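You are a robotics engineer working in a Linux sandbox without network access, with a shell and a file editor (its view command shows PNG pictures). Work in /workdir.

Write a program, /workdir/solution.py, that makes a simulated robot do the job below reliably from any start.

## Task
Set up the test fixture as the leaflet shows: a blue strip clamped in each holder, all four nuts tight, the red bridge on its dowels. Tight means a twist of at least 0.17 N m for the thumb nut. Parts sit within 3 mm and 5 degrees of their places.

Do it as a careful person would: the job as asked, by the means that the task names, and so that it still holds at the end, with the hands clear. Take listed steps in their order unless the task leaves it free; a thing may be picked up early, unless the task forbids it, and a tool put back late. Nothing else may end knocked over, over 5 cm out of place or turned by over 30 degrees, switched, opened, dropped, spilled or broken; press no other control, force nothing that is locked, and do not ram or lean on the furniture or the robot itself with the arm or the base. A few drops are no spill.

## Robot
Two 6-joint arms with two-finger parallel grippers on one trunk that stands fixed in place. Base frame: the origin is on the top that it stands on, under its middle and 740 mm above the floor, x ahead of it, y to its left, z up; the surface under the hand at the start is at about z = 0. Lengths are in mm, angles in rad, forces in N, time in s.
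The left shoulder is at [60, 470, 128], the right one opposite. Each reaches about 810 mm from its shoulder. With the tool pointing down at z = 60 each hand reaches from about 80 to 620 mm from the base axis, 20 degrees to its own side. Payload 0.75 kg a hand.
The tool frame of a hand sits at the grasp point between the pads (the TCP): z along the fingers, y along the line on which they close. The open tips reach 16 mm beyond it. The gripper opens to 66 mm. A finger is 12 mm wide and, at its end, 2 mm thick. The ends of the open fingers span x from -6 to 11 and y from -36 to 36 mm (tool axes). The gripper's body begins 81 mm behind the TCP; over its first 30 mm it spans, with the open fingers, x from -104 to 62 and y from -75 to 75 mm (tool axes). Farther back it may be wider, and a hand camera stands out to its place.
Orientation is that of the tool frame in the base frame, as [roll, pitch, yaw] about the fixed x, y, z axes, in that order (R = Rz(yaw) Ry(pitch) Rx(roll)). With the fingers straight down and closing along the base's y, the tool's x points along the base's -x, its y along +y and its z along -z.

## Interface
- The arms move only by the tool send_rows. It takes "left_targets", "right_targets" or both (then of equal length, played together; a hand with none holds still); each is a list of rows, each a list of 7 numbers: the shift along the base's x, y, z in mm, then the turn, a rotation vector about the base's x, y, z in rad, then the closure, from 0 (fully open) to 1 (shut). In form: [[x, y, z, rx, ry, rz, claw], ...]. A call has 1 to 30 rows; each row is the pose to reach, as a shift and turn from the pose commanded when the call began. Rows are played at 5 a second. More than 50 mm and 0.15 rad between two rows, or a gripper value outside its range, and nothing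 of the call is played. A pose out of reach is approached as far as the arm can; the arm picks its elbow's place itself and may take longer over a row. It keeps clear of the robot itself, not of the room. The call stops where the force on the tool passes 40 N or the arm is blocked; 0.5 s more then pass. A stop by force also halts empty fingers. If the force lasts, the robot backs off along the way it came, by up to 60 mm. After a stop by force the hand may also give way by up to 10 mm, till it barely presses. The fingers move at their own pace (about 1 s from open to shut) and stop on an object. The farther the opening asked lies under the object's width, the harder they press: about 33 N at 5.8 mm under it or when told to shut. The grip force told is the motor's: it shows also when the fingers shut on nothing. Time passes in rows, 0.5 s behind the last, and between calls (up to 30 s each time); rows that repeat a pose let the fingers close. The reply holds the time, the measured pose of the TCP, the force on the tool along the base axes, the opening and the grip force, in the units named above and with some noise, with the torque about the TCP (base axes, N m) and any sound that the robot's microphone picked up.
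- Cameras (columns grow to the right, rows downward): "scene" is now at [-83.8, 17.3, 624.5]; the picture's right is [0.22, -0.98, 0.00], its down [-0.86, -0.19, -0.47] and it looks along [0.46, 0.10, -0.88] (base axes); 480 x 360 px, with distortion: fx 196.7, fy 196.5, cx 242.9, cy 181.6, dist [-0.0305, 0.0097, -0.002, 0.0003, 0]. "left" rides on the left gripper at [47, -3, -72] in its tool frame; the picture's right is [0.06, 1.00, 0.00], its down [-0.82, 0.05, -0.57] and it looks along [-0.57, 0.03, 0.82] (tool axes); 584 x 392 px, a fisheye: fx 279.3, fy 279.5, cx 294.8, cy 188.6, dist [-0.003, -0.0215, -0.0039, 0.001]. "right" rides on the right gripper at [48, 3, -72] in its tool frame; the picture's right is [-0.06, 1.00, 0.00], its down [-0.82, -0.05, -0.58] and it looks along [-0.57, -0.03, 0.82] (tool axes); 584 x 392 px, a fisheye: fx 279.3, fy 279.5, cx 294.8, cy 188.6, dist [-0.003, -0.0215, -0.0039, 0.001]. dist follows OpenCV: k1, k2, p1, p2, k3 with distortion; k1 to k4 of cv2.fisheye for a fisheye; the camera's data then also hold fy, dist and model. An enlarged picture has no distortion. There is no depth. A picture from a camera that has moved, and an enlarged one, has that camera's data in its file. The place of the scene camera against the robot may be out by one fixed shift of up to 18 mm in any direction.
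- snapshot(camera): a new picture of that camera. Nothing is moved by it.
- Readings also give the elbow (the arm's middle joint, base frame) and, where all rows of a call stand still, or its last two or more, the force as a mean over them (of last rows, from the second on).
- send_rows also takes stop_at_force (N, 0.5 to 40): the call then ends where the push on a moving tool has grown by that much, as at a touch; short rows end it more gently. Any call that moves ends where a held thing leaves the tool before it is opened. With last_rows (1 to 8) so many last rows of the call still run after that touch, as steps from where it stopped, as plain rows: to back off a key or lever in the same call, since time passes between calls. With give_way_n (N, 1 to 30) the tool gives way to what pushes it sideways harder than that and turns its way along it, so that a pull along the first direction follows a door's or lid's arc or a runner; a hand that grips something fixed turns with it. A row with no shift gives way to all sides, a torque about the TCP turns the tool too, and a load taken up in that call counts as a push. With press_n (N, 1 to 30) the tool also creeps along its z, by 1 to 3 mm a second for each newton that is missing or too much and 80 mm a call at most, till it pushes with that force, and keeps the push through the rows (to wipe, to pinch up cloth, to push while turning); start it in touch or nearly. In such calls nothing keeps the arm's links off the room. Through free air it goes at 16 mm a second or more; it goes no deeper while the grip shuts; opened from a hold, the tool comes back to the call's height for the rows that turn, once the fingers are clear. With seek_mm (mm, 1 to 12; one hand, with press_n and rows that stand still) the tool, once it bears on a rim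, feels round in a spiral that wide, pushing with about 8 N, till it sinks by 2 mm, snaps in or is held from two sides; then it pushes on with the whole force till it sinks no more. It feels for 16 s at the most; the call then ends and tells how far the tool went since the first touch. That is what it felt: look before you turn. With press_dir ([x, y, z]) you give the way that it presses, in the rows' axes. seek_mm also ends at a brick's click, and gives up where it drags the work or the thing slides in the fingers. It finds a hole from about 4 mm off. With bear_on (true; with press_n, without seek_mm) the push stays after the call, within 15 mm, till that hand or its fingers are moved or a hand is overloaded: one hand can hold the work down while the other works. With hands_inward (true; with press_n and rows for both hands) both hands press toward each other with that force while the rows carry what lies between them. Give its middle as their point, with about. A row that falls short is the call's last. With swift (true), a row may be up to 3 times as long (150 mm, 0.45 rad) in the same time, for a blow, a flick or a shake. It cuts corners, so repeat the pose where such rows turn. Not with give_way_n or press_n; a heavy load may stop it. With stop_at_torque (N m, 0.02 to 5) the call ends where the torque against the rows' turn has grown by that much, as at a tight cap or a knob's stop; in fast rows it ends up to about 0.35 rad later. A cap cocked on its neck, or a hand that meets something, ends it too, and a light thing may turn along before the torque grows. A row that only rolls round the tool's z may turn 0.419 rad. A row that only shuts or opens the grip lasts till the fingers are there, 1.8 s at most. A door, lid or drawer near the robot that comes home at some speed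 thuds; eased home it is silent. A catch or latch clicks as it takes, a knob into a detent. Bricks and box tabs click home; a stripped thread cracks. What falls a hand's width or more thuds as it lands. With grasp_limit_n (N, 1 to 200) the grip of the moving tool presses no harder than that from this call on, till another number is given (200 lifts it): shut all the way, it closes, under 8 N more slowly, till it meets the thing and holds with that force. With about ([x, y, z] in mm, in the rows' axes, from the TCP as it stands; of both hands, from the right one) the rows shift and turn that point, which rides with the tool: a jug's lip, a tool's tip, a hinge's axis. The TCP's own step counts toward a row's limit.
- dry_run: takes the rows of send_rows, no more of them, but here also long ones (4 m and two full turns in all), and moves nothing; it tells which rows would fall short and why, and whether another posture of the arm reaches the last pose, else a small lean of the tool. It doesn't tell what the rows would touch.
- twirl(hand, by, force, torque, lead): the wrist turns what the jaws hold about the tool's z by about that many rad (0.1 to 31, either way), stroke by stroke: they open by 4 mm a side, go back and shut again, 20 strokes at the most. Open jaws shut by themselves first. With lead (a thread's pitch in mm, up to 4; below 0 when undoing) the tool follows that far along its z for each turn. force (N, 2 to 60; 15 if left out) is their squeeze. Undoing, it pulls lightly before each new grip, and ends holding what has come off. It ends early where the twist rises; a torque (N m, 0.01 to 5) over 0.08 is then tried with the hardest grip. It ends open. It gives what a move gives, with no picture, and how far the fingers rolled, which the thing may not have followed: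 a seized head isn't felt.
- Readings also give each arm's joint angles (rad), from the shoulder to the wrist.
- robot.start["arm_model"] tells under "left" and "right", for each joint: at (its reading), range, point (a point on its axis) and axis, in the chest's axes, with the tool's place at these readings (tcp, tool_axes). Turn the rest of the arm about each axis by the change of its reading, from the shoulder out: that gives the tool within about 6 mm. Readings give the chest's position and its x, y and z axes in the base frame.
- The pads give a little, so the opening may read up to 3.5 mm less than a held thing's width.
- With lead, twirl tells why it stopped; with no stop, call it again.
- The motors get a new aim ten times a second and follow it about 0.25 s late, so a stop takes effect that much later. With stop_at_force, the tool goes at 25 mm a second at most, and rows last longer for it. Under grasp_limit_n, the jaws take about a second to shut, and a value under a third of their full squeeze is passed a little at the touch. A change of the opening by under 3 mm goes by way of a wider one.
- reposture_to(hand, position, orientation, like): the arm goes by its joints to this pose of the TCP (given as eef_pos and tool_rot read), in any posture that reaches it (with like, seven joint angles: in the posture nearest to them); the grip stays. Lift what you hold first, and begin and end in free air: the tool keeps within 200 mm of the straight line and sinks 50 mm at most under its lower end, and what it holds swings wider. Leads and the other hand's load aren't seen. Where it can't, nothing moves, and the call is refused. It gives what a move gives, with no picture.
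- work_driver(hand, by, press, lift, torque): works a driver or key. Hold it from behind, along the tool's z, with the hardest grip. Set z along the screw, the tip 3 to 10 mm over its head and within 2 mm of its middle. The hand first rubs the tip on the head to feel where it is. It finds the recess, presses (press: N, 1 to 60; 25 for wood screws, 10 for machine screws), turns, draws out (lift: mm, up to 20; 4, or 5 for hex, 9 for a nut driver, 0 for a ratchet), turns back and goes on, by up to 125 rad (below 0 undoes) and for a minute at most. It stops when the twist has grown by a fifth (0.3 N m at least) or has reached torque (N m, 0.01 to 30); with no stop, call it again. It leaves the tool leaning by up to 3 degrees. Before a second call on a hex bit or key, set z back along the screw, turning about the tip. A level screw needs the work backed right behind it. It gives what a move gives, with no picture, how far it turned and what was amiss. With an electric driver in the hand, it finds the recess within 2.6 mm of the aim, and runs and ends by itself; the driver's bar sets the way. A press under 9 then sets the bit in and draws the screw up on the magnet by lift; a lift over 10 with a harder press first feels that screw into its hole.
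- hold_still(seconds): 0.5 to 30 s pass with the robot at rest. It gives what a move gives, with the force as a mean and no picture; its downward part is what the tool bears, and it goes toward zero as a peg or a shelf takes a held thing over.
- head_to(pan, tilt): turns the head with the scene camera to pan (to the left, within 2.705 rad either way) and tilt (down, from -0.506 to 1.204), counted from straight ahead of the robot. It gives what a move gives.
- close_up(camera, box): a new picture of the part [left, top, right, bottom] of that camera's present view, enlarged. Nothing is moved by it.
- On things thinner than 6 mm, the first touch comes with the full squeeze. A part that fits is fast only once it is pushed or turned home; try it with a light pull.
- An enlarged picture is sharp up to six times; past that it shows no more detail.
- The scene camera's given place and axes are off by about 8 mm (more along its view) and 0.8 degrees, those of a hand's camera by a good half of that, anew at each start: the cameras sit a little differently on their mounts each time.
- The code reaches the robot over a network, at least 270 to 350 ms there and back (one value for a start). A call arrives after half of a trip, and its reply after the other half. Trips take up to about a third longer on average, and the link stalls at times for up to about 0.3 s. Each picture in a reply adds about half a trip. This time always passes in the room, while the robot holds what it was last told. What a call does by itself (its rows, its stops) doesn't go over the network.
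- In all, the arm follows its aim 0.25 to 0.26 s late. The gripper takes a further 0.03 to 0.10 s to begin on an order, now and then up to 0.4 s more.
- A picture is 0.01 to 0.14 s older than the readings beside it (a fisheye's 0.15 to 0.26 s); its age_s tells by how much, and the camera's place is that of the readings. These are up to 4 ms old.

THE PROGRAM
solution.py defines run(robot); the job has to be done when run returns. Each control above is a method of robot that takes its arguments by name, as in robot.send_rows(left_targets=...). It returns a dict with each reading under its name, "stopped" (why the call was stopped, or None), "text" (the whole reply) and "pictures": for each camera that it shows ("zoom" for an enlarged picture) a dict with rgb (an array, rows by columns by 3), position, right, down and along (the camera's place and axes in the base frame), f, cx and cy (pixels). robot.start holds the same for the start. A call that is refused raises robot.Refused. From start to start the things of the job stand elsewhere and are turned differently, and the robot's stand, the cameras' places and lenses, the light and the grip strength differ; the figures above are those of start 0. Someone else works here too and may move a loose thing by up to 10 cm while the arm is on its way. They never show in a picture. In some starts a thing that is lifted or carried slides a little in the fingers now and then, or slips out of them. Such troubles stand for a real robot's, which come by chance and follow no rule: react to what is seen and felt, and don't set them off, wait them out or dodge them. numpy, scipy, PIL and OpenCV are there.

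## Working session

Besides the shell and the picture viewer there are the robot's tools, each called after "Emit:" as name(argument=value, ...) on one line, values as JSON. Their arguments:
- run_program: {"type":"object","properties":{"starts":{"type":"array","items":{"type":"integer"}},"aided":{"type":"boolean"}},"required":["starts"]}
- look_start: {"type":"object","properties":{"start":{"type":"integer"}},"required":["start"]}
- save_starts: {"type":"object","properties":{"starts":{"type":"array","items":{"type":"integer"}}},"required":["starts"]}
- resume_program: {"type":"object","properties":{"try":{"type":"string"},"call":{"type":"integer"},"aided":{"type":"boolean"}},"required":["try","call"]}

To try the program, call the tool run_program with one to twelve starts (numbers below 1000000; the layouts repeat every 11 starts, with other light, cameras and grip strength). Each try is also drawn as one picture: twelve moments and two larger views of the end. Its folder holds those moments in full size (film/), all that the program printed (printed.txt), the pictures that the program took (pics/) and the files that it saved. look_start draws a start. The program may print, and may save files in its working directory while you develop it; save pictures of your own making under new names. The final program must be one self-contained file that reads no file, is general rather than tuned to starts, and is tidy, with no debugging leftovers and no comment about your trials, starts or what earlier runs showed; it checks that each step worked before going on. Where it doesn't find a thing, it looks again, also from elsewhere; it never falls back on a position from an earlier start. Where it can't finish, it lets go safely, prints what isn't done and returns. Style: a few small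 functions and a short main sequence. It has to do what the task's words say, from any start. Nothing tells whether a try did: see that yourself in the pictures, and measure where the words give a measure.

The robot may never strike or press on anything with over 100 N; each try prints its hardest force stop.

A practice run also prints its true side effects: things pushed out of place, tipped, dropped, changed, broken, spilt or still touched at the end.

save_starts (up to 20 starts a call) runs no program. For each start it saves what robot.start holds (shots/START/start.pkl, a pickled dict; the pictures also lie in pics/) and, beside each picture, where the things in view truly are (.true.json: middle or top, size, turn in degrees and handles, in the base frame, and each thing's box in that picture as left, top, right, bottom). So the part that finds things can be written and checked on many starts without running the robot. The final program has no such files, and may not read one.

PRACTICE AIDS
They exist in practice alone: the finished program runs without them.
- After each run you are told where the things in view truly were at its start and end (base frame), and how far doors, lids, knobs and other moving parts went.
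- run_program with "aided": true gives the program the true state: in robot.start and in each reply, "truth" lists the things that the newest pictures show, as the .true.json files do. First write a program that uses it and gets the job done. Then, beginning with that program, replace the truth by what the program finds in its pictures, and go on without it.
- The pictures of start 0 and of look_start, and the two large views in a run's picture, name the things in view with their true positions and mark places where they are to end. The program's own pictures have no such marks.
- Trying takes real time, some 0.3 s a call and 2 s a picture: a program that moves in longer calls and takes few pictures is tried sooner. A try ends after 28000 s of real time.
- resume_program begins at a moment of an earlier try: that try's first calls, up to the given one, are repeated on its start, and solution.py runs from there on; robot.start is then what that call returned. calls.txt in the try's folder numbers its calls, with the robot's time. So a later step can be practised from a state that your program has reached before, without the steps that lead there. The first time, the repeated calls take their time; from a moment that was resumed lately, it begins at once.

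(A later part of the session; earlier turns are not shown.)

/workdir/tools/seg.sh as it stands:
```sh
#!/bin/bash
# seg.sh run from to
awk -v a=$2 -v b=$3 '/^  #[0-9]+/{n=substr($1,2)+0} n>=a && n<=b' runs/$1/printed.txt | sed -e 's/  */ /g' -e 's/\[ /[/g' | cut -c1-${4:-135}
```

```bash
cd /workdir && cat > tools/strokes.py <<'E'
import pickle, numpy as np, sys
for d in sys.argv[1:]:
    L=[e for e in pickle.load(open(f'runs/{d}/log.pkl','rb'))['log'] if 'reply' in e]; print(d)
    out=[];n=0
    for p,e in zip(L,L[1:]):
        if e['call']=='reposture_to':
            if out: print('  ',' | '.join(out))
            out=[];n=0
        if 'stop_at_torque' in e['args']:
            s='left' if 'left_targets' in e['args'] else 'right'; r=e['reply']; n+=1
            dq=abs(r[s+'_joint angles'][6]-p['reply'][s+'_joint angles'][6]); dp=np.subtract(r[s+'_eef_pos'],p['reply'][s+'_eef_pos'])
            if n==1: z0=p['reply'][s+'_eef_pos'][2]; out.append(f"{s[0]} #{e['n']}")
            if n==5: out.append(f"ecc {np.linalg.norm(dp[:2]):.1f}")
            if r['stopped'] or dq<2: out.append(f"{n}: {dq:.2f} off {np.linalg.norm(dp[:2]):.1f} z {r[s+'_eef_pos'][2]-z0:.1f} "+('' if not r['stopped'] else 'T' if 'torque' in r['stopped'] else 'EJECT'))
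    print('  ',' | '.join(out))
E
python3 tools/strokes.py 014_start{22,23,24,25,27,28,29}; tools/seg.sh 014_start23 858 868
```

```text
014_start22
   l #519 | ecc 1.5 | 15: 1.27 off 3.8 z -8.7 T | 16: 0.05 off 2.4 z -7.3 T
   l #564 | ecc 1.3 | 15: 0.87 off 1.9 z -6.3 T | 16: 0.50 off 0.5 z -6.2 T
   r #611 | ecc 3.0 | 15: 1.10 off 3.8 z -10.9 T | 16: 0.10 off 3.2 z -8.2 T
   r #655 | ecc 1.2 | 15: 1.08 off 1.6 z -9.6 T | 16: 0.18 off 3.4 z -7.9 T
014_start23
   r #773 | ecc 1.9 | 15: 2.03 off 10.1 z -8.3 T | 16: 0.16 off 5.1 z -6.8 T
   r #819 | ecc 2.9 | 15: 1.73 off 5.8 z -8.0 T | 16: 0.18 off 4.4 z -6.3 T
   l #866 | ecc 0.2 | 15: 2.08 off 4.6 z -10.0 T | 16: 0.39 off 4.6 z -5.4 EJECT
   l #909 | 1: 0.94 off 15.7 z -2.3 EJECT
   l #922 | 1: 0.92 off 15.7 z -2.1 EJECT
   l #937 | 1: 1.68 off 16.5 z -1.6 EJECT
   l #951 | 1: 0.12 off 14.4 z 1.8 T | 2: 0.56 off 14.5 z 0.2 EJECT
   l #967 | 1: 0.98 off 16.3 z -1.8 EJECT
   l #981 | 1: 1.64 off 13.3 z -1.2 EJECT
014_start24
   r #566 | ecc 2.5 | 15: 1.44 off 4.5 z -8.8 T | 16: 0.18 off 4.6 z -7.2 T
   r #613 | ecc 0.6 | 15: 1.28 off 5.1 z -7.2 T | 16: 0.30 off 1.9 z -5.6 T
   l #660 | ecc 2.6 | 15: 2.23 off 1.4 z -8.0 T | 16: 0.06 off 1.3 z -7.6 T
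   l #711 | ecc 1.6 | 15: 2.24 off 2.3 z -6.1 T | 16: 0.07 off 2.7 z -3.9 T
014_start25
   l #705 | ecc 3.9 | 15: 1.82 off 1.9 z -4.9 T | 16: 0.20 off 1.6 z -3.4 T
   l #749 | ecc 2.3 | 15: 1.76 off 2.6 z -8.7 T | 16: 0.08 off 0.9 z -8.0 T
   r #795 | ecc 2.2 | 15: 0.55 off 2.7 z -9.7 T | 16: 0.13 off 2.8 z -9.5 T
   r #839 | ecc 3.2 | 10: 2.02 off 2.9 z -9.5 T | 11: 0.29 off 3.5 z -7.6 T
014_start27
   l #525 | ecc 4.0 | 15: 1.70 off 3.2 z -7.4 T | 16: 0.42 off 3.7 z -6.4 T
   l #572 | ecc 1.9 | 15: 1.49 off 1.1 z -6.6 T | 16: 0.05 off 0.9 z -5.3 T
   r #618 | ecc 1.6 | 15: 0.55 off 2.9 z -9.1 T | 16: 0.12 off 2.1 z -8.5 T
   r #666 | ecc 1.1 | 15: 0.89 off 0.7 z -7.1 T | 16: 0.04 off 1.2 z -6.6 T
014_start28
   l #692 | ecc 5.3 | 15: 2.63 off 4.4 z -6.7 T | 16: 0.20 off 6.2 z -3.7 T
   l #738 | ecc 3.5 | 15: 2.43 off 4.9 z -6.7 T | 16: 0.43 off 7.8 z -5.8 T
   r #784 | ecc 5.2 | 15: 1.53 off 7.4 z -11.1 T | 16: 0.15 off 5.1 z -9.2 T
   r #830 | ecc 3.4 | 15: 1.71 off 8.1 z -8.4 T | 16: 0.20 off 4.6 z -7.1 T
014_start29
   l #541 | ecc 1.9 | 15: 2.19 off 0.8 z -6.6 T | 16: 0.14 off 1.8 z -5.5 T
   l #587 | ecc 6.6 | 15: 2.45 off 4.7 z -8.4 T | 16: 0.52 off 2.6 z -5.8 EJECT
   l #632 | 1: 0.13 off 14.7 z 2.5 T | 2: 0.18 off 1.7 z 0.6 T
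   r #649 | ecc 2.5 | 15: 0.74 off 2.4 z -9.2 T | 16: 0.06 off 2.6 z -8.2 T
   r #694 | ecc 3.3 | 15: 1.00 off 2.5 z -10.2 T | 16: 0.05 off 3.3 z -9.2 T
 #858 t1519 move l [-1.1 -1.1 -40.8] -> [68.5 61.1 128.4] [-0. 0.3 48.9] F [0.0, -0.6, 6.0] -0.02 gap 38.2 
 #859 close_up left
 fit learn_place base plate score 0.57 size 4175 d [-0.21 -0.64 -0.15 -0.15 -0.22 -0.11] at [118.47 2.45 -0.15]
 #860 t1522 move l [0.2 -0.2 -15.4] -> [68.4 62.1 113.2] [0.1 0.2 48.8] F [1.2, -1.2, 4.5] -0.04 gap 38.2 
 #861 t1524 step_down l [0.4 -0.6 -6. ] -> [68.7 61.3 108. ] [0.1 0.2 48.6] F [0.6, -1.9, 3.7] 0.02 gap 38.2 
 #862 t1525 step_down l [0.2 -0. -5.4] -> [68.8 62.1 103.2] [0.1 0.2 48.5] F [0.9, -0.5, 5.6] 0.02 gap 38.2 
 #863 t1527 step_down l [0.1 -0.6 -1.5] -> [69. 61. 101.4] [-0.3 0.4 48.6] F [0.6, -2.3, 4.1] 0.01 gap 38.2 
 > come_down 3 calls [0.12 -0.41 0.1 -0.51 0.05 -0.14]
 #864 t1528 grip l [0. 0. 0.] -> [69.2 61. 101.2] [-0.3 0.4 48.6] F [0.1, -0.5, 5.9] 0.0 gap 23.9 
 #865 t1530 run_down l [0. 0. -3.] -> [69.2 61. 101.1] [-0.4 0.4 48.6] F [1.0, -1.7, 14.2] -0.04 gap 23.9 
 #866 t1532 roll l [0. 0. 0.] -> [69.1 61.3 100.1] [0.1 -0.7 -106. ] F [0.0, 4.8, 11.0] 0.06 gap 23.9 
 #867 t1535 roll l [0. 0. 0.] -> [69.4 61. 95.3] [-0.3 0.4 47.9] F [1.0, -1.1, 2.0] -0.05 gap 33.9 
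 #868 t1538 roll l [0. 0. 0.] -> [69.5 61.3 94.9] [0.1 -0.4 -105.4] F [0.4, 2.8, 2.0] 0.04 gap 23.4 
```

```bash
cd /workdir && tools/seg.sh 014_start30 446 457 120 | grep -v learn; tools/seg.sh 014_start31 556 569 120 | grep -v learn; python3 - <<'E'
import pickle, numpy as np
for s in range(22,33):
    L=[e for e in pickle.load(open(f'/workdir/runs/014_start{s}/log.pkl','rb'))['log'] if 'reply' in e and e['call']=='send_rows']
    print(s,[round(np.median([f for e in L if (f:=e['reply'][h+'_gripper_force'])>10] or [0]),1) for h in('left','right')],end='; ')
E
```

```text
 #446 t753 step_down l [0. 0.1 -0.8] -> [164.8 -59.8 84.9] [0.4 0.2 -78.8] F [0.4, -4.9, 3.3] 0.04 gap 23.7 
 > come_down 2 calls [-0.05 -0.37 0.62 0.23 -0.57 -0.06]
 #447 t755 step_down l [0. 0.2 -3. ] -> [164.8 -59.2 81.3] [0.4 0.3 -78.8] F [0.8, -5.9, 3.3] 0.02 gap 23.7 
 #448 t756 step_down l [0. -0.2 -3. ] -> [164.9 -60.1 80.4] [0.4 -0. -78.8] F [0.4, -2.2, 4.5] 0.04 gap 23.7 
 #449 t758 step_down l [-0. 0.4 -3. ] -> [164.9 -60.1 78.9] [0.4 0.2 -78.8] F [1.2, -2.4, 4.3] -0.02 gap 23.7 
 #450 t759 step_down l [0. 0. -3.] -> [165.7 -59.8 76.5] [0.4 0.1 -78.8] F [2.3, -9.9, 9.2] 0.0 gap 23.7 
 #451 t761 step_down l [0. 0. -3.] -> [165.6 -59.9 76.5] [0.4 0.1 -78.8] F [2.9, -11.1, 12.5] -0.02 gap 23.7 
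 #452 t762 step_down l [0. 0. -3.] -> [165.6 -60. 75.1] [0.4 -0.2 -78.9] F [0.9, -8.3, 13.4] -0.04 gap 23.9 
 #453 t764 step_down l [0. 0. -3.] -> [165.6 -60.7 72.5] [0.4 -0.4 -79. ] F [2.8, -10.1, 13.4] -0.03 gap 23.9 
 #454 t765 step_down l [0. 0. -3.] -> [165.7 -61. 70.8] [0.4 -0.6 -79. ] F [2.6, -10.5, 14.1] -0.01 gap 23.8 
 #455 t767 step_down l [0. 0. -3.] -> [165.6 -61. 69.2] [0.4 -0.7 -79. ] F [1.6, -8.6, 13.3] 0.0 gap 23.8 
 #456 t768 step_down l [0. 0. -3.] -> [165.7 -61.4 68.3] [0.4 -0.8 -79. ] F [0.5, 2.0, 13.9] -0.03 gap 23.8 
 #457 t770 lower l [0. 0. 6.] -> [165.7 -61.4 68.2] [0.4 -0.8 -79. ] F [-2.0, 13.1, 5.3] -0.04 gap 23.8 
 > lower 11 calls [0.93 -2.27 -8.17 -0.72 -0.77 -0.27]
TROUBLE #457 the thumb nut does not go down on its seat
 #556 t778 step_down r [-0.2 0.9 0.2] -> [171.2 93.4 87.8] [-4.1 -14.9 79.8] F [-1.0, -6.6, -3.5] 0.01 gap 23.2 
 #557 t780 step_down r [0.2 0.6 0.2] -> [171.9 94.3 88.6] [-4.3 -15.2 79.9] F [-1.1, -8.4, -4.3] -0.01 gap 23.2 
 > come_down 12 calls [0.53 0.18 -0.19 1.01 -2.84 -0.04]
 #558 t781 step_down r [-0.3 -0.1 -3.1] -> [171.5 96.4 89.4] [-4.1 -15.9 79.8] F [1.4, 9.2, 0.3] -0.02 gap 23.2 
 #559 t783 step_down r [-0. -1.4 -3.4] -> [171.4 96.3 86.8] [-4. -15.9 79.8] F [1.1, 6.2, -1.2] 0.03 gap 23.2 
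 #560 t784 step_down r [0. -1.4 -3.4] -> [172.1 94.5 83.9] [-4.3 -15.5 79.9] F [1.6, 5.9, 1.6] 0.0 gap 23.2 
 #561 t786 step_down r [-0.4 -0.2 -3.1] -> [172. 94.2 82.3] [-4.3 -15.6 80. ] F [1.4, 8.2, 2.3] 0.03 gap 23.2 
 #562 t787 step_down r [-0. 0. -3.] -> [171.9 93.9 80.1] [-4.3 -15.6 80. ] F [1.0, 9.0, 2.6] 0.02 gap 23.2 
 #563 t788 step_down r [-0. 0. -3.] -> [171.4 95.3 79.1] [-4.2 -16. 80. ] F [1.8, 11.8, 4.3] 0.01 gap 23.2 
 #564 t790 step_down r [-0. 0. -3.] -> [171.5 95.8 76.9] [-4.3 -16.3 80. ] F [1.1, 10.5, 2.6] -0.02 gap 23.2 
 #565 t791 step_down r [-0. 0. -3.] -> [171.5 95.6 75.9] [-4.3 -16.4 80. ] F [1.3, 9.7, 2.8] -0.03 gap 23.2 
 #566 t792 step_down r [-0. 0. -3.] -> [171.6 95.6 74. ] [-4.2 -16.4 80. ] F [1.4, 7.3, 4.5] -0.03 gap 23.2 
 #567 t794 step_down r [-0. 0. -3.] -> [171.6 96. 72.9] [-4.2 -16.7 80.1] F [1.3, 4.3, 4.5] -0.03 gap 23.2 
 #568 t795 step_down r [-0. 0. -3.] -> [171.6 96. 71.1] [-4.2 -16.7 79.9] F [1.1, 4.0, 4.5] -0.01 gap 23.2 
 #569 t796 lower r [-0. 0. 6.] -> [171.7 95.9 71. ] [-4.2 -16.7 79.9] F [-0.6, -7.0, -3.9] 0.01 gap 23.2 
 > lower 12 calls [0.37 2.37 -9.73 2.51 -2.95 0.05]
TROUBLE #569 the thumb nut does not go down on its seat
22 [np.float64(31.0), np.float64(31.0)]; 23 [np.float64(33.0), np.float64(33.0)]; 24 [np.float64(30.0), np.float64(30.0)]; 25 [np.float64(32.0), np.float64(32.0)]; 26 [np.float64(33.0), np.float64(0.0)]; 27 [np.float64(32.9), np.float64(33.0)]; 28 [np.float64(28.0), np.float64(28.0)]; 29 [np.float64(33.0), np.float64(33.0)]; 30 [np.float64(20.0), np.float64(20.0)]; 31 [np.float64(21.0), np.float64(21.0)]; 32 [np.float64(29.0), np.float64(0.0)]; 
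```

```bash
cd /workdir && wc -l src/*.py && cat src/a_vision.py
```

```text
  323 src/a_vision.py
  205 src/b_arm.py
  395 src/c_job.py
   73 src/z_dev.py
  996 total
"""Sets up the test fixture: holders, strips, clamp discs, thumb nuts and bridge.

Every thing has a wire model that is fitted to the edges in a picture. The bolted-down
base plate serves as the reference by which the cameras and the arms are calibrated.
Poses are 4 x 4 matrices, in mm. A part's origin is under its middle, x along its length.
"""
from contextlib import suppress
from dataclasses import dataclass

import cv2
import numpy as np
from numpy.linalg import inv, norm, solve
from scipy.spatial.transform import Rotation

# ---------------------------------------------------------------- poses

SIGNS = (1, -1)
DOWN = np.diag([-1.0, 1, -1, 1])


def pose(shift=(0, 0, 0), turn=(0, 0, 0)):
    T = np.eye(4)
    T[:3, :3], T[:3, 3] = Rotation.from_rotvec(turn).as_matrix(), shift
    return T


def pose6(x):
    return pose(x[:3], x[3:])


def vector6(T):
    return np.r_[T[:3, 3], Rotation.from_matrix(T[:3, :3]).as_rotvec()]


def offset(A, B):
    """Shift and turn, in base axes, that take pose B to pose A."""
    return np.r_[A[:3, 3] - B[:3, 3], vector6(A @ inv(B))[3:]]


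def upright(place, yaw=0.0):
    return pose(place, (0, 0, yaw))


def raised(T, by):
    return pose((0, 0, by)) @ T


def yaw_of(T):
    return np.arctan2(T[1, 0], T[0, 0])


def level(T):
    return upright(T[:3, 3], yaw_of(T))


def apart(A, B):
    return norm(A[:2, 3] - B[:2, 3])


def apply(T, points):
    return np.asarray(points) @ T[:3, :3].T + T[:3, 3]


def unit(v):
    return v / (norm(v, axis=-1, keepdims=True) + 1e-12)


def doubt(mm, rad):
    """Covariance of a pose."""
    return np.diag(np.r_[np.ones(3) * mm, np.ones(3) * rad] ** 2)


# ---------------------------------------------------------------- models

class Solid:
    """A convex body between two polygons, with points sampled along its edges."""

    def __init__(self, low, high, hole=False):
        n = len(low)
        after = np.roll(np.arange(n), -1)
        anchors = np.vstack([low, low[0], high[0]])
        normals = unit(np.vstack([np.cross(high[after] - low, high - low[after]), [[0, 0, 1]] * 2]))
        normals *= np.sign(((anchors - (low + high).mean(0) / 2) * normals).sum(1))[:, None]
        self.hole, self.normals, self.levels = hole, normals, (normals * anchors).sum(1)
        edges = [(high[i], high[after[i]], i, n + 1, False) for i in range(n)]
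        if not hole:
            edges += [(low[i], low[after[i]], i, n, False) for i in range(n)]
            edges += [(low[i], high[i], i, (i - 1) % n, n > 4) for i in range(n)]
        rows = []
        for a, b, *faces in edges:
            count = max(1, int(norm(b - a) / 1.5))
            rows += [[*(a + (b - a) * (k + .5) / count), *(b - a) / count, *faces] for k in range(count)]
        rows = np.array(rows)
        self.samples, self.faces, self.round = rows[:, :6], rows[:, 6:8].astype(int), rows[:, 8] > 0

    def facing(self, eye):
        """The samples (point, step along the edge) that are turned to the eye."""
        front = (self.normals @ eye > self.levels)[self.faces]
        outer = np.where(self.round, front[:, 0] != front[:, 1], front.any(1))
        return self.samples[front[:, 1] if self.hole else outer]

    def hides(self, eye, points, margin):
        slope = (points - eye) @ self.normals.T + 1e-9
        t = (self.levels + margin - self.normals @ eye) / slope
        return np.where(slope < 0, t, 0).max(1) < np.where(slope > 0, t, 1).min(1).clip(max=1)


def prism(outline, z0, z1, hole=False):
    return Solid(*(np.c_[outline, np.full(len(outline), z)] for z in (z0, z1)), hole)


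def rectangle(x0, x1, y0, y1):
    return np.array([[x0, y0], [x1, y0], [x1, y1], [x0, y1]], float)


def block(x, y, z0, z1, length, width):
    return prism(rectangle(x - length / 2, x + length / 2, y - width / 2, y + width / 2), z0, z1)


def rod(x, y, z0, z1, diameter, hole=False):
    n = 20 if diameter < 14 else 60
    angles = np.arange(n) * 2 * np.pi / n
    radius = diameter / 2 / np.cos(np.pi / n)
    return prism(np.c_[x + radius * np.cos(angles), y + radius * np.sin(angles)], z0, z1, hole)


def finger_tips(gap, back=30):
    """The last `back` mm of both fingers, in the tool frame."""
    def section(s, h):
        inner, outer = gap / 2 + .1 + .099 * h, gap / 2 + 1.96 + .447 * h
        return np.c_[rectangle(-1.4 - .361 * h, 8.4 + .197 * h, s * inner, s * outer), np.full(4, 16 - h)]
    return [Solid(section(s, back), section(s, 0)) for s in SIGNS]


def whole_fingers(gap):
    return finger_tips(gap, 60) + [block(0, s * (gap / 2 + 21), -55, -38, 54, 32) for s in SIGNS]


PLATE_TOP = 14
PADS = ((52, 22), (-58, 44))  # y and top of the low and of the high pad
STUDS = [(50 * s, y, z) for y, z in PADS for s in SIGNS]


@dataclass
class Hold:
    """A way to pinch a part: its width there, the place of the fingertips and the hand's yaw."""
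    width: float
    place: tuple
    yaw: float = 0


@dataclass(eq=False)
class Kind:
    name: str
    solids: list
    top: float           # height of the face by which it is recognised
    holds: tuple = ()
    round: bool = False
    entry: float = 0     # height over its seat at which it meets its studs, pins or dowels
    rests_at: float = 0  # usual height of what it is laid out on
    span: float = 0      # from its middle to the farthest hole or end that has to fit
    tint: tuple = None   # weights of red, green and blue that make it stand out
    least: float = .5    # score from which a fit is believed


PLATE = Kind("base plate", top=PLATE_TOP, solids=(
    [block(0, 0, 0, PLATE_TOP, 169.4, 235.3)]
    + [block(0, y, PLATE_TOP, z - .2, 123.1, 33.1) for y, z in PADS]
    + [rod(x, y, z, z + 32.8, 5.7) for x, y, z in STUDS]
    + [rod(x, y, z + 32.8, z + 38.7, 4.8) for x, y, z in STUDS]
    + [rod(0, PADS[0][0] + 31 * s, PLATE_TOP, 28.6, 5.6) for s in SIGNS]))
HOLDER = Kind("strip holder", top=19.8, entry=39.5, span=50, solids=(
    [block(50.3 * s, 0, 0, 19.8, 23.1, 35.8) for s in SIGNS]
    + [block(0, 0, 0, 10, 77.4, 35.8), block(0, 0, 10, 17.1, 77.4, 14)]
    + [rod(50 * s, 0, 0, 19.8, 7.4, hole=True) for s in SIGNS]
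    + [rod(24 * s, 12.05 * t, 10, 21.1, 4) for s in SIGNS for t in SIGNS]),
    holds=(Hold(36, (0, 0, 3.5)), Hold(52, (0, 15, 13), np.pi / 2)))
STRIP = Kind("strip", top=2.3, entry=5, rests_at=20, span=33, tint=(-1, 0, 1), least=.78,
             solids=[block(0, 0, 0, 2.3, 75.9, 18.9)], holds=(Hold(19, (0, 0, -2.5)),))
DISC = Kind("clamp disc", top=9, round=True, entry=19.5, rests_at=4, holds=(Hold(34, (0, 0, 3)),),
            solids=[rod(0, 0, .3, 9, 33.6), rod(0, 0, 0, 9, 8.85, hole=True)])
NUT = Kind("thumb nut", top=15, round=True, entry=6, rests_at=4, holds=(Hold(24, (0, 0, 3.5)),),
           solids=[rod(0, 0, 2.8, 15, 24.2), rod(0, 0, 0, 15, 6.25, hole=True)])
BRIDGE = Kind("bridge", top=45, entry=15, span=31, tint=(1, -1, 0), least=.6, solids=(
    [block(0, 0, 36.4, 45, 77.8, 25.9), rod(0, 0, 0, 45, 10, hole=True)]
    + [rod(31 * s, 0, .2, 36.4, 15.7) for s in SIGNS]), holds=(Hold(26, (0, 0, 35)),))


# ---------------------------------------------------------------- seeing

def edge_map(rgb, tint=None):
    """Edge strength (0 to 1) times cosine and sine of twice the angle of the edge's normal."""
    image = cv2.GaussianBlur(rgb.astype(np.float32), (0, 0), .8) + 40
    if tint:
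        image = np.dstack([.5 * (image @ tint) / cv2.GaussianBlur(image.mean(2), (0, 0), 8)] * 3)
    else:
        image = np.log(image)
    z = ((cv2.Scharr(image, -1, 1, 0) + 1j * cv2.Scharr(image, -1, 0, 1)) ** 2).mean(2) / 32 ** 2
    z *= cv2.dilate(image.mean(2), np.ones((9, 9))) > .02
    z /= cv2.dilate(abs(z), np.ones((5, 5))) + .015 ** 2
    return np.dstack([z.real, z.imag]).astype(np.float32)


def doubled(normals):
    return np.c_[normals[:, 0] ** 2 - normals[:, 1] ** 2, 2 * normals[:, 0] * normals[:, 1]]


def correlate(image, template):
    return cv2.filter2D(image.astype(np.float32), -1, template, borderType=cv2.BORDER_CONSTANT)


@dataclass
class Fit:
    pose: np.ndarray
    cov: np.ndarray
    score: float  # share of the visible outline that lies on edges
    size: float   # pixels of visible outline


class View:
    """An enlarged picture and its camera's pose. A body is a pair (solids, pose)."""

    def __init__(self, picture):
        self.rgb, self.f, self.centre = picture["rgb"], picture["f"], (picture["cx"], picture["cy"])
        axes = Rotation.from_matrix(np.c_[picture["right"], picture["down"], picture["along"]])
        self.camera = pose(picture["position"], axes.as_rotvec())
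        self.edges, self.fingers = None, []

    def pixels(self, T, points):
        p = apply(inv(self.camera) @ T, points)
        return self.f * p[..., :2] / np.maximum(p[..., 2:], 1) + self.centre

    def inside(self, uv):
        return ((uv > 3) & (uv < np.array(self.rgb.shape[1::-1]) - 4)).all(-1)

    def response(self, uv, normals, blur=0):
        edges = cv2.GaussianBlur(self.edges, (0, 0), blur) if blur else self.edges
        return (cv2.remap(edges, uv.astype(np.float32), None, cv2.INTER_LINEAR) * doubled(normals)).sum(-1)

    def outline(self, bodies, T, cover):
        """Visible edge samples of bodies that are given in the frame T; cover may hide them."""
        eye, seen = self.camera[:3, 3], []
        for solids, B in bodies:
            samples = np.vstack([solid.facing(apply(inv(T @ B), eye)) for solid in solids])
            seen.append(np.c_[apply(B, samples[:, :3]), samples[:, 3:] @ B[:3, :3].T])
        seen = np.vstack(seen)
        seen = seen[self.inside(self.pixels(T, seen[:, :3]))]
        for solids, B, margin in [(s, T @ B, -.15) for s, B in bodies] + [(s, B, .4) for s, B in cover]:
            local = apply(inv(B), eye), apply(inv(B) @ T, seen[:, :3])
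            seen = seen[~np.any([solid.hides(*local, margin) for solid in solids if not solid.hole], 0)]
        return seen

    def project(self, T, samples):
        """Pixels, normals and weights of samples, and how they move along the normals with T."""
        points = samples[:, :3]
        uv = self.pixels(T, points)
        along = self.pixels(T, points + samples[:, 3:]) - uv
        normals = unit(along[:, ::-1] * [1, -1])
        slopes = [((self.pixels(T @ pose6(d), points) - uv) * normals).sum(1) / 1e-4 for d in np.eye(6) * 1e-4]
        return uv, normals, np.minimum(norm(along, axis=1) / 3, 1), np.stack(slopes, 1)

    def search(self, samples, T, cov):
        """A rough correction of T: random trials that narrow in on ever sharper edge maps."""
        rng, samples = np.random.default_rng(0), samples[::max(1, len(samples) // 300)]
        _, normals, weights, _ = self.project(T, samples)
        trials = rng.multivariate_normal(np.zeros(6), cov, 1500)
        for blur in (6, 5, 4, 3, 3, 2, 2, 1.5):
            turned = samples[:, :3] @ Rotation.from_rotvec(-trials[:, 3:]).as_matrix()
            uv = self.pixels(T, turned + trials[:, None, :3])
            best = trials[np.argsort(-self.response(uv, normals, blur).clip(0, .8 / blur) @ weights)[:50]]
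            noise = rng.multivariate_normal(np.zeros(6), .3 * np.cov(best.T) + 1e-4 * blur * cov, 1500)
            trials = np.vstack([best, np.repeat(best, 30, 0) + noise * rng.uniform(0, 1.3, (1500, 1))])
        return best[0]

    def refine(self, bodies, guess, cov, cover, x):
        """Pulls the outline onto the nearest edges, beginning with the correction x of the guess."""
        for reach in (3, 2, 1.4, 1, 1):
            T = guess @ pose6(x)
            samples = self.outline(bodies, T, cover)
            if len(samples) < 20:
                return Fit(guess, cov, 0, 0)
            uv, normals, weights, J = self.project(T, samples)
            steps = np.arange(-4 * reach, 4 * reach + .1, .5)[:, None]
            strength, dx = self.response(uv + steps[..., None] * normals, normals).clip(0) ** 2, np.zeros(6)
            for _ in range(15):
                pull = strength * np.exp(-.5 * ((steps - J @ dx) / reach) ** 2) + 1e-12
                trust = weights * pull.sum(0) / (pull.sum(0) + 1) / reach ** 2
                info = J.T @ (J * trust[:, None]) + inv(cov)
                dx = solve(info, J.T @ (trust * (pull * steps).sum(0) / pull.sum(0)) - solve(cov, x))
            x = vector6(pose6(x) @ pose6(dx))
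        return Fit(guess @ pose6(x), inv(info), trust.sum() / weights.sum() / .68, 3 * weights.sum())

    def fit(self, bodies, guess, cov, cover=(), tint=None):
        """The pose near the guess at which the bodies' outline best matches the picture."""
        self.edges, cover = edge_map(self.rgb, tint), [*cover, *self.fingers]
        samples = self.outline(bodies, guess, cover)
        starts = [np.zeros(6)] + ([self.search(samples, guess, cov)] if len(samples) >= 20 else [])
        return max((self.refine(bodies, guess, cov, cover, x) for x in starts), key=lambda fit: fit.score)

    def fit_part(self, kind, guess, cov, cover=()):
        return self.fit([(kind.solids, np.eye(4))], guess, cov, cover, kind.tint)

    def candidates(self, kind, middle, half, count=6):
        """Upright poses at which the picture, seen as from above, is most like the part's top."""
        x, y = np.meshgrid(*(np.arange(-half, half + 1) + m for m in middle[:2]))
        uv = self.pixels(np.eye(4), np.dstack([x, y, np.full(x.shape, middle[2] + kind.top)]))
        plan = cv2.remap(self.rgb, uv.astype(np.float32), None, cv2.INTER_LINEAR, borderMode=cv2.BORDER_REPLICATE)
        edges = cv2.GaussianBlur(edge_map(plan, kind.tint) * self.inside(uv)[..., None], (0, 0), 1)
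        rim = np.vstack([solid.samples for solid in kind.solids])
        rim = rim[(abs(rim[:, 2] - kind.top) < .1) & (rim[:, 5] == 0)]
        size = int(norm(rim[:, :2], axis=1).max()) + 2
        yaws, matches = [0] if kind.round else np.arange(-np.pi / 2, np.pi / 2, 3 / size), []
        for yaw in yaws:
            turn, template = upright((0, 0, 0), yaw), np.zeros((2 * size + 1, 2 * size + 1, 2), np.float32)
            u, v, _ = np.round(apply(turn, rim[:, :3]) + size).astype(int).T
            np.add.at(template, (v, u), -doubled(unit(apply(turn, rim[:, 3:]))) / len(rim))
            matches.append(correlate(edges[..., 0], template[..., 0]) + correlate(edges[..., 1], template[..., 1]))
        best, found = np.max(matches, 0), []
        while len(found) < count and best.max() > .2:
            v, u = np.unravel_index(best.argmax(), best.shape)
            found.append(upright((x[v, u], y[v, u], middle[2]), yaws[np.argmax([m[v, u] for m in matches])]))
            cv2.circle(best, (int(u), int(v)), 12, 0, -1)
        return found
```

```bash
cd /workdir && cat src/b_arm.py
```

```text
# ---------------------------------------------------------------- the arms

JOINTS = [0, 1, 3, 4, 5, 6]
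OPENING = 66
FINGERTIP = 16  # beyond the tool's origin
WRIST = (0, 0, -200)
HAND_BOX = [110, 0, 480, 260]


class Trouble(Exception):
    """A step did not work."""


class Arm:
    """One arm, moved in true poses: it learns by how much its readings and its camera's mount are off."""

    def __init__(self, robot, side):
        self.robot, self.side, self.sign = robot, side, 1 if side == "left" else -1
        self.reply, self.opening = robot.start, OPENING
        model, chest = robot.start["arm_model"][side], robot.start["chest position"]
        self.zero, self.axes = np.array(model["at"])[JOINTS], unit(np.array(model["axis"])[JOINTS])
        self.points = np.array(model["point"])[JOINTS] + chest
        self.tool = pose(np.add(model["tcp"], chest), Rotation.from_matrix(model["tool_axes"]).inv().as_rotvec())
        self.roll_axis = self.reading()[:3, 2]  # as commanded, that is without the sag
        self.given_mount, self.calibrated = None, False
        self.errors = np.zeros(15)  # of the six joints, the camera's mount and the place of the base
        self.cov = np.diag(np.repeat([.007, .04, 4, .008, 16, 1], [3, 3, 3, 3, 2, 1]) ** 2)

    def read(self, name):
        return np.array(self.reply[f"{self.side}_{name}"])

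    def reading(self):
        return pose(self.read("eef_pos"), Rotation.from_euler("xyz", self.read("tool_rot")).as_rotvec())

    def chain(self, angles):
        """The tool's pose and its Jacobian."""
        T, axes, points = np.eye(4), [], []
        for axis, point, turn in zip(self.axes, self.points, angles - self.zero):
            axes.append(T[:3, :3] @ axis)
            points.append(apply(T, point))
            T = T @ pose(point, axis * turn) @ pose(-point)
        T = T @ self.tool
        return T, np.c_[np.cross(axes, T[:3, 3] - points), axes].T

    def correction(self, angles, errors):
        """What takes a pose as read to the true one."""
        return pose(errors[12:]) @ self.chain(angles + errors[:6])[0] @ inv(self.chain(angles)[0])

    def true_pose(self, errors=None):
        errors = self.errors if errors is None else errors
        return self.correction(self.read("joint angles")[JOINTS], errors) @ self.reading()

    def reading_for(self, goal):
        angles = self.read("joint angles")[JOINTS]
        for _ in range(25):
            now, J = self.chain(angles + self.errors[:6])
            step = solve(J, offset(goal, pose(self.errors[12:]) @ now))
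            angles = angles + step * .3 / max(.3, abs(step).max())
        return inv(self.correction(angles, self.errors)) @ goal

    def heading(self, T):
        """The yaw with an unturned wrist."""
        return np.arctan2(T[1, 3] - self.points[1, 1], T[0, 3] - self.points[1, 0])

    def stretch(self, T):
        return norm(apply(T, WRIST) - self.points[1])

    # Seeing

    def mount(self, errors):
        return self.given_mount @ pose6(errors[6:12])

    def locate(self, view):
        view.camera = self.true_pose() @ self.mount(self.errors)
        view.fingers = [(whole_fingers(self.read("finger_gap")), self.true_pose())]

    def look(self):
        view = View(self.robot.close_up(camera=self.side, box=HAND_BOX)["pictures"]["zoom"])
        self.given_mount = inv(self.reading()) @ view.camera
        self.locate(view)
        return view

    def learn(self, view, bodies, predict, cover):
        """A Kalman step from bodies whose pose before the camera should be predict(errors)."""
        self.cov[:6, :6] += np.diag(np.repeat([.0007, .0015], 3) ** 2)
        expected = predict(self.errors)
        H = np.stack([vector6(inv(expected) @ predict(self.errors + d)) / 1e-5 for d in np.eye(15) * 1e-5], 1)
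        spread = H @ self.cov @ H.T
        fit = view.fit(bodies, view.camera @ expected, 1.5 * spread + doubt(.7, .003), cover)
        if fit.score < .33:
            return False
        gain = self.cov @ H.T @ inv(spread + 4 * fit.cov)
        self.errors = self.errors + gain @ vector6(inv(view.camera @ expected) @ fit.pose)
        self.cov = self.cov - gain @ (spread + 4 * fit.cov) @ gain.T
        return True

    def learn_mount(self, view):
        view.fingers = []
        self.learn(view, [(finger_tips(OPENING), np.eye(4))], lambda errors: inv(self.mount(errors)), ())
        self.locate(view)

    def learn_place(self, view, bench, cover=()):
        def plate(errors):
            return inv(self.true_pose(errors) @ self.mount(errors)) @ bench.plate
        seen = self.learn(view, [(solids, inv(bench.plate) @ T) for solids, T in bench.fixture()], plate, cover)
        self.locate(view)
        return seen

    # Moving

    def rows_to(self, goal, step):
        """Rows along a straight line; the yaw never passes through facing away from the bench's middle."""
        inward = upright((0, 0, 0), -self.sign * np.pi / 2)
        start, end = self.reading(), self.reading_for(goal)
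        a, b = (Rotation.from_matrix((inward.T @ T @ DOWN)[:3, :3]).as_euler("xyz") for T in (start, end))
        shift = end[:3, 3] - start[:3, 3]
        count = int(min(28, max(norm(shift) / step, norm(b - a) / .13))) + 1
        rows = []
        for share in np.arange(1, count + 1) / count:
            turned = inward @ pose(turn=Rotation.from_euler("xyz", a + share * (b - a)).as_rotvec()) @ DOWN
            rows.append([*(share * shift), *offset(turned, start)[3:]])
        return rows

    def targets(self, rows):
        claw = 1 - self.opening / OPENING
        return {f"{self.side}_targets": [[float(v) for v in (*row, claw)] for row in rows]}

    def command(self, control, **arguments):
        try:
            self.reply = control(**arguments)
        except self.robot.Refused as refusal:
            raise Trouble(refusal) from None

    def send(self, rows, **options):
        """Plays rows and tells whether a twist stopped them. Any other stop is trouble."""
        self.command(self.robot.send_rows, **self.targets([*rows, rows[-1]]), **options)
        stop = self.reply["stopped"]
        self.roll_axis = self.reading()[:3, 2] if stop else apply(pose(turn=rows[-1][3:]), self.roll_axis)
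        if (stop and "torque" not in stop) or "out of reach" in self.reply["text"]:
            raise Trouble(stop or "the hand does not get there")
        return bool(stop)

    def move(self, goal, step=25):
        self.send(self.rows_to(goal, step))

    def reposture(self, goal):
        """Commands a pose outright, so that the roll axis is known exactly."""
        aim = self.reading_for(goal)
        self.command(self.robot.reposture_to, hand=self.side, like=self.read("joint angles").tolist(),
                     position=aim[:3, 3].tolist(),
                     orientation=Rotation.from_matrix(aim[:3, :3]).as_euler("xyz").tolist())
        self.roll_axis = aim[:3, 2]

    def sway(self, dx, dy, down=0, yaw=0):
        """A row that takes the fingertips sideways by the wrist alone, as it sticks less than the elbow."""
        lever = -self.reading()[:3, :3] @ WRIST
        tilt = np.array([dy, -dx, 0]) / (FINGERTIP - lever[2])
        return np.r_[np.cross(tilt, lever) - (0, 0, down), tilt + (0, 0, yaw)]

    def grip(self, opening):
        self.opening = opening
        self.send([np.zeros(6)])

    def open_for(self, width):
        self.grip(min(width + 14, 60))

    def rolled(self):
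        """The last joint's angle, counted about the tool's z."""
        return self.read("joint angles")[-1] * (self.axes[-1] @ self.tool[:3, 2])

    def roll(self, opening, angle, step=.39, **options):
        """Sets the jaws, then turns the last joint alone to that angle."""
        self.opening, by = opening, angle - self.rolled()
        turns = np.linspace(0, by, int(abs(by) / step) + 2)
        return self.send([(0, 0, 0, *(self.roll_axis * turn)) for turn in turns], **options)

    def reaches(self, goal):
        if self.stretch(goal) > 565:
            return False
        rows = [self.rows_to(T, 50)[-1] for T in (*self.route(goal, 130), raised(goal, -15))]
        return "short" not in self.robot.dry_run(**self.targets(rows))["text"]

    def rise(self, height):
        for _ in range(3):
            now = self.true_pose()
            if now[2, 3] < height - 8:
                self.move(raised(now, height - now[2, 3] + 8), step=15)

    def route(self, goal, height):
        """Waypoints over the fixture and round the camera's mast."""
        a, b = (raised(T, max(0, height - T[2, 3])) for T in (self.true_pose(), goal))
        ahead = [pose((140 - T[0, 3], 0, 0)) @ T for T in (a, b) if T[0, 3] < 50 and abs(T[1, 3]) < 220]
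        return [*ahead, b] if norm(a[:2, 3] - b[:2, 3]) > 40 else [b]

    def travel(self, goal, height=130):
        self.rise(height)
        for waypoint in self.route(goal, height):
            self.move(waypoint)
        if goal[2, 3] < height:
            self.move(goal, step=12)

    def park(self):
        self.travel(upright((260, 400 * self.sign, 220), -.4 * self.sign) @ DOWN)
```

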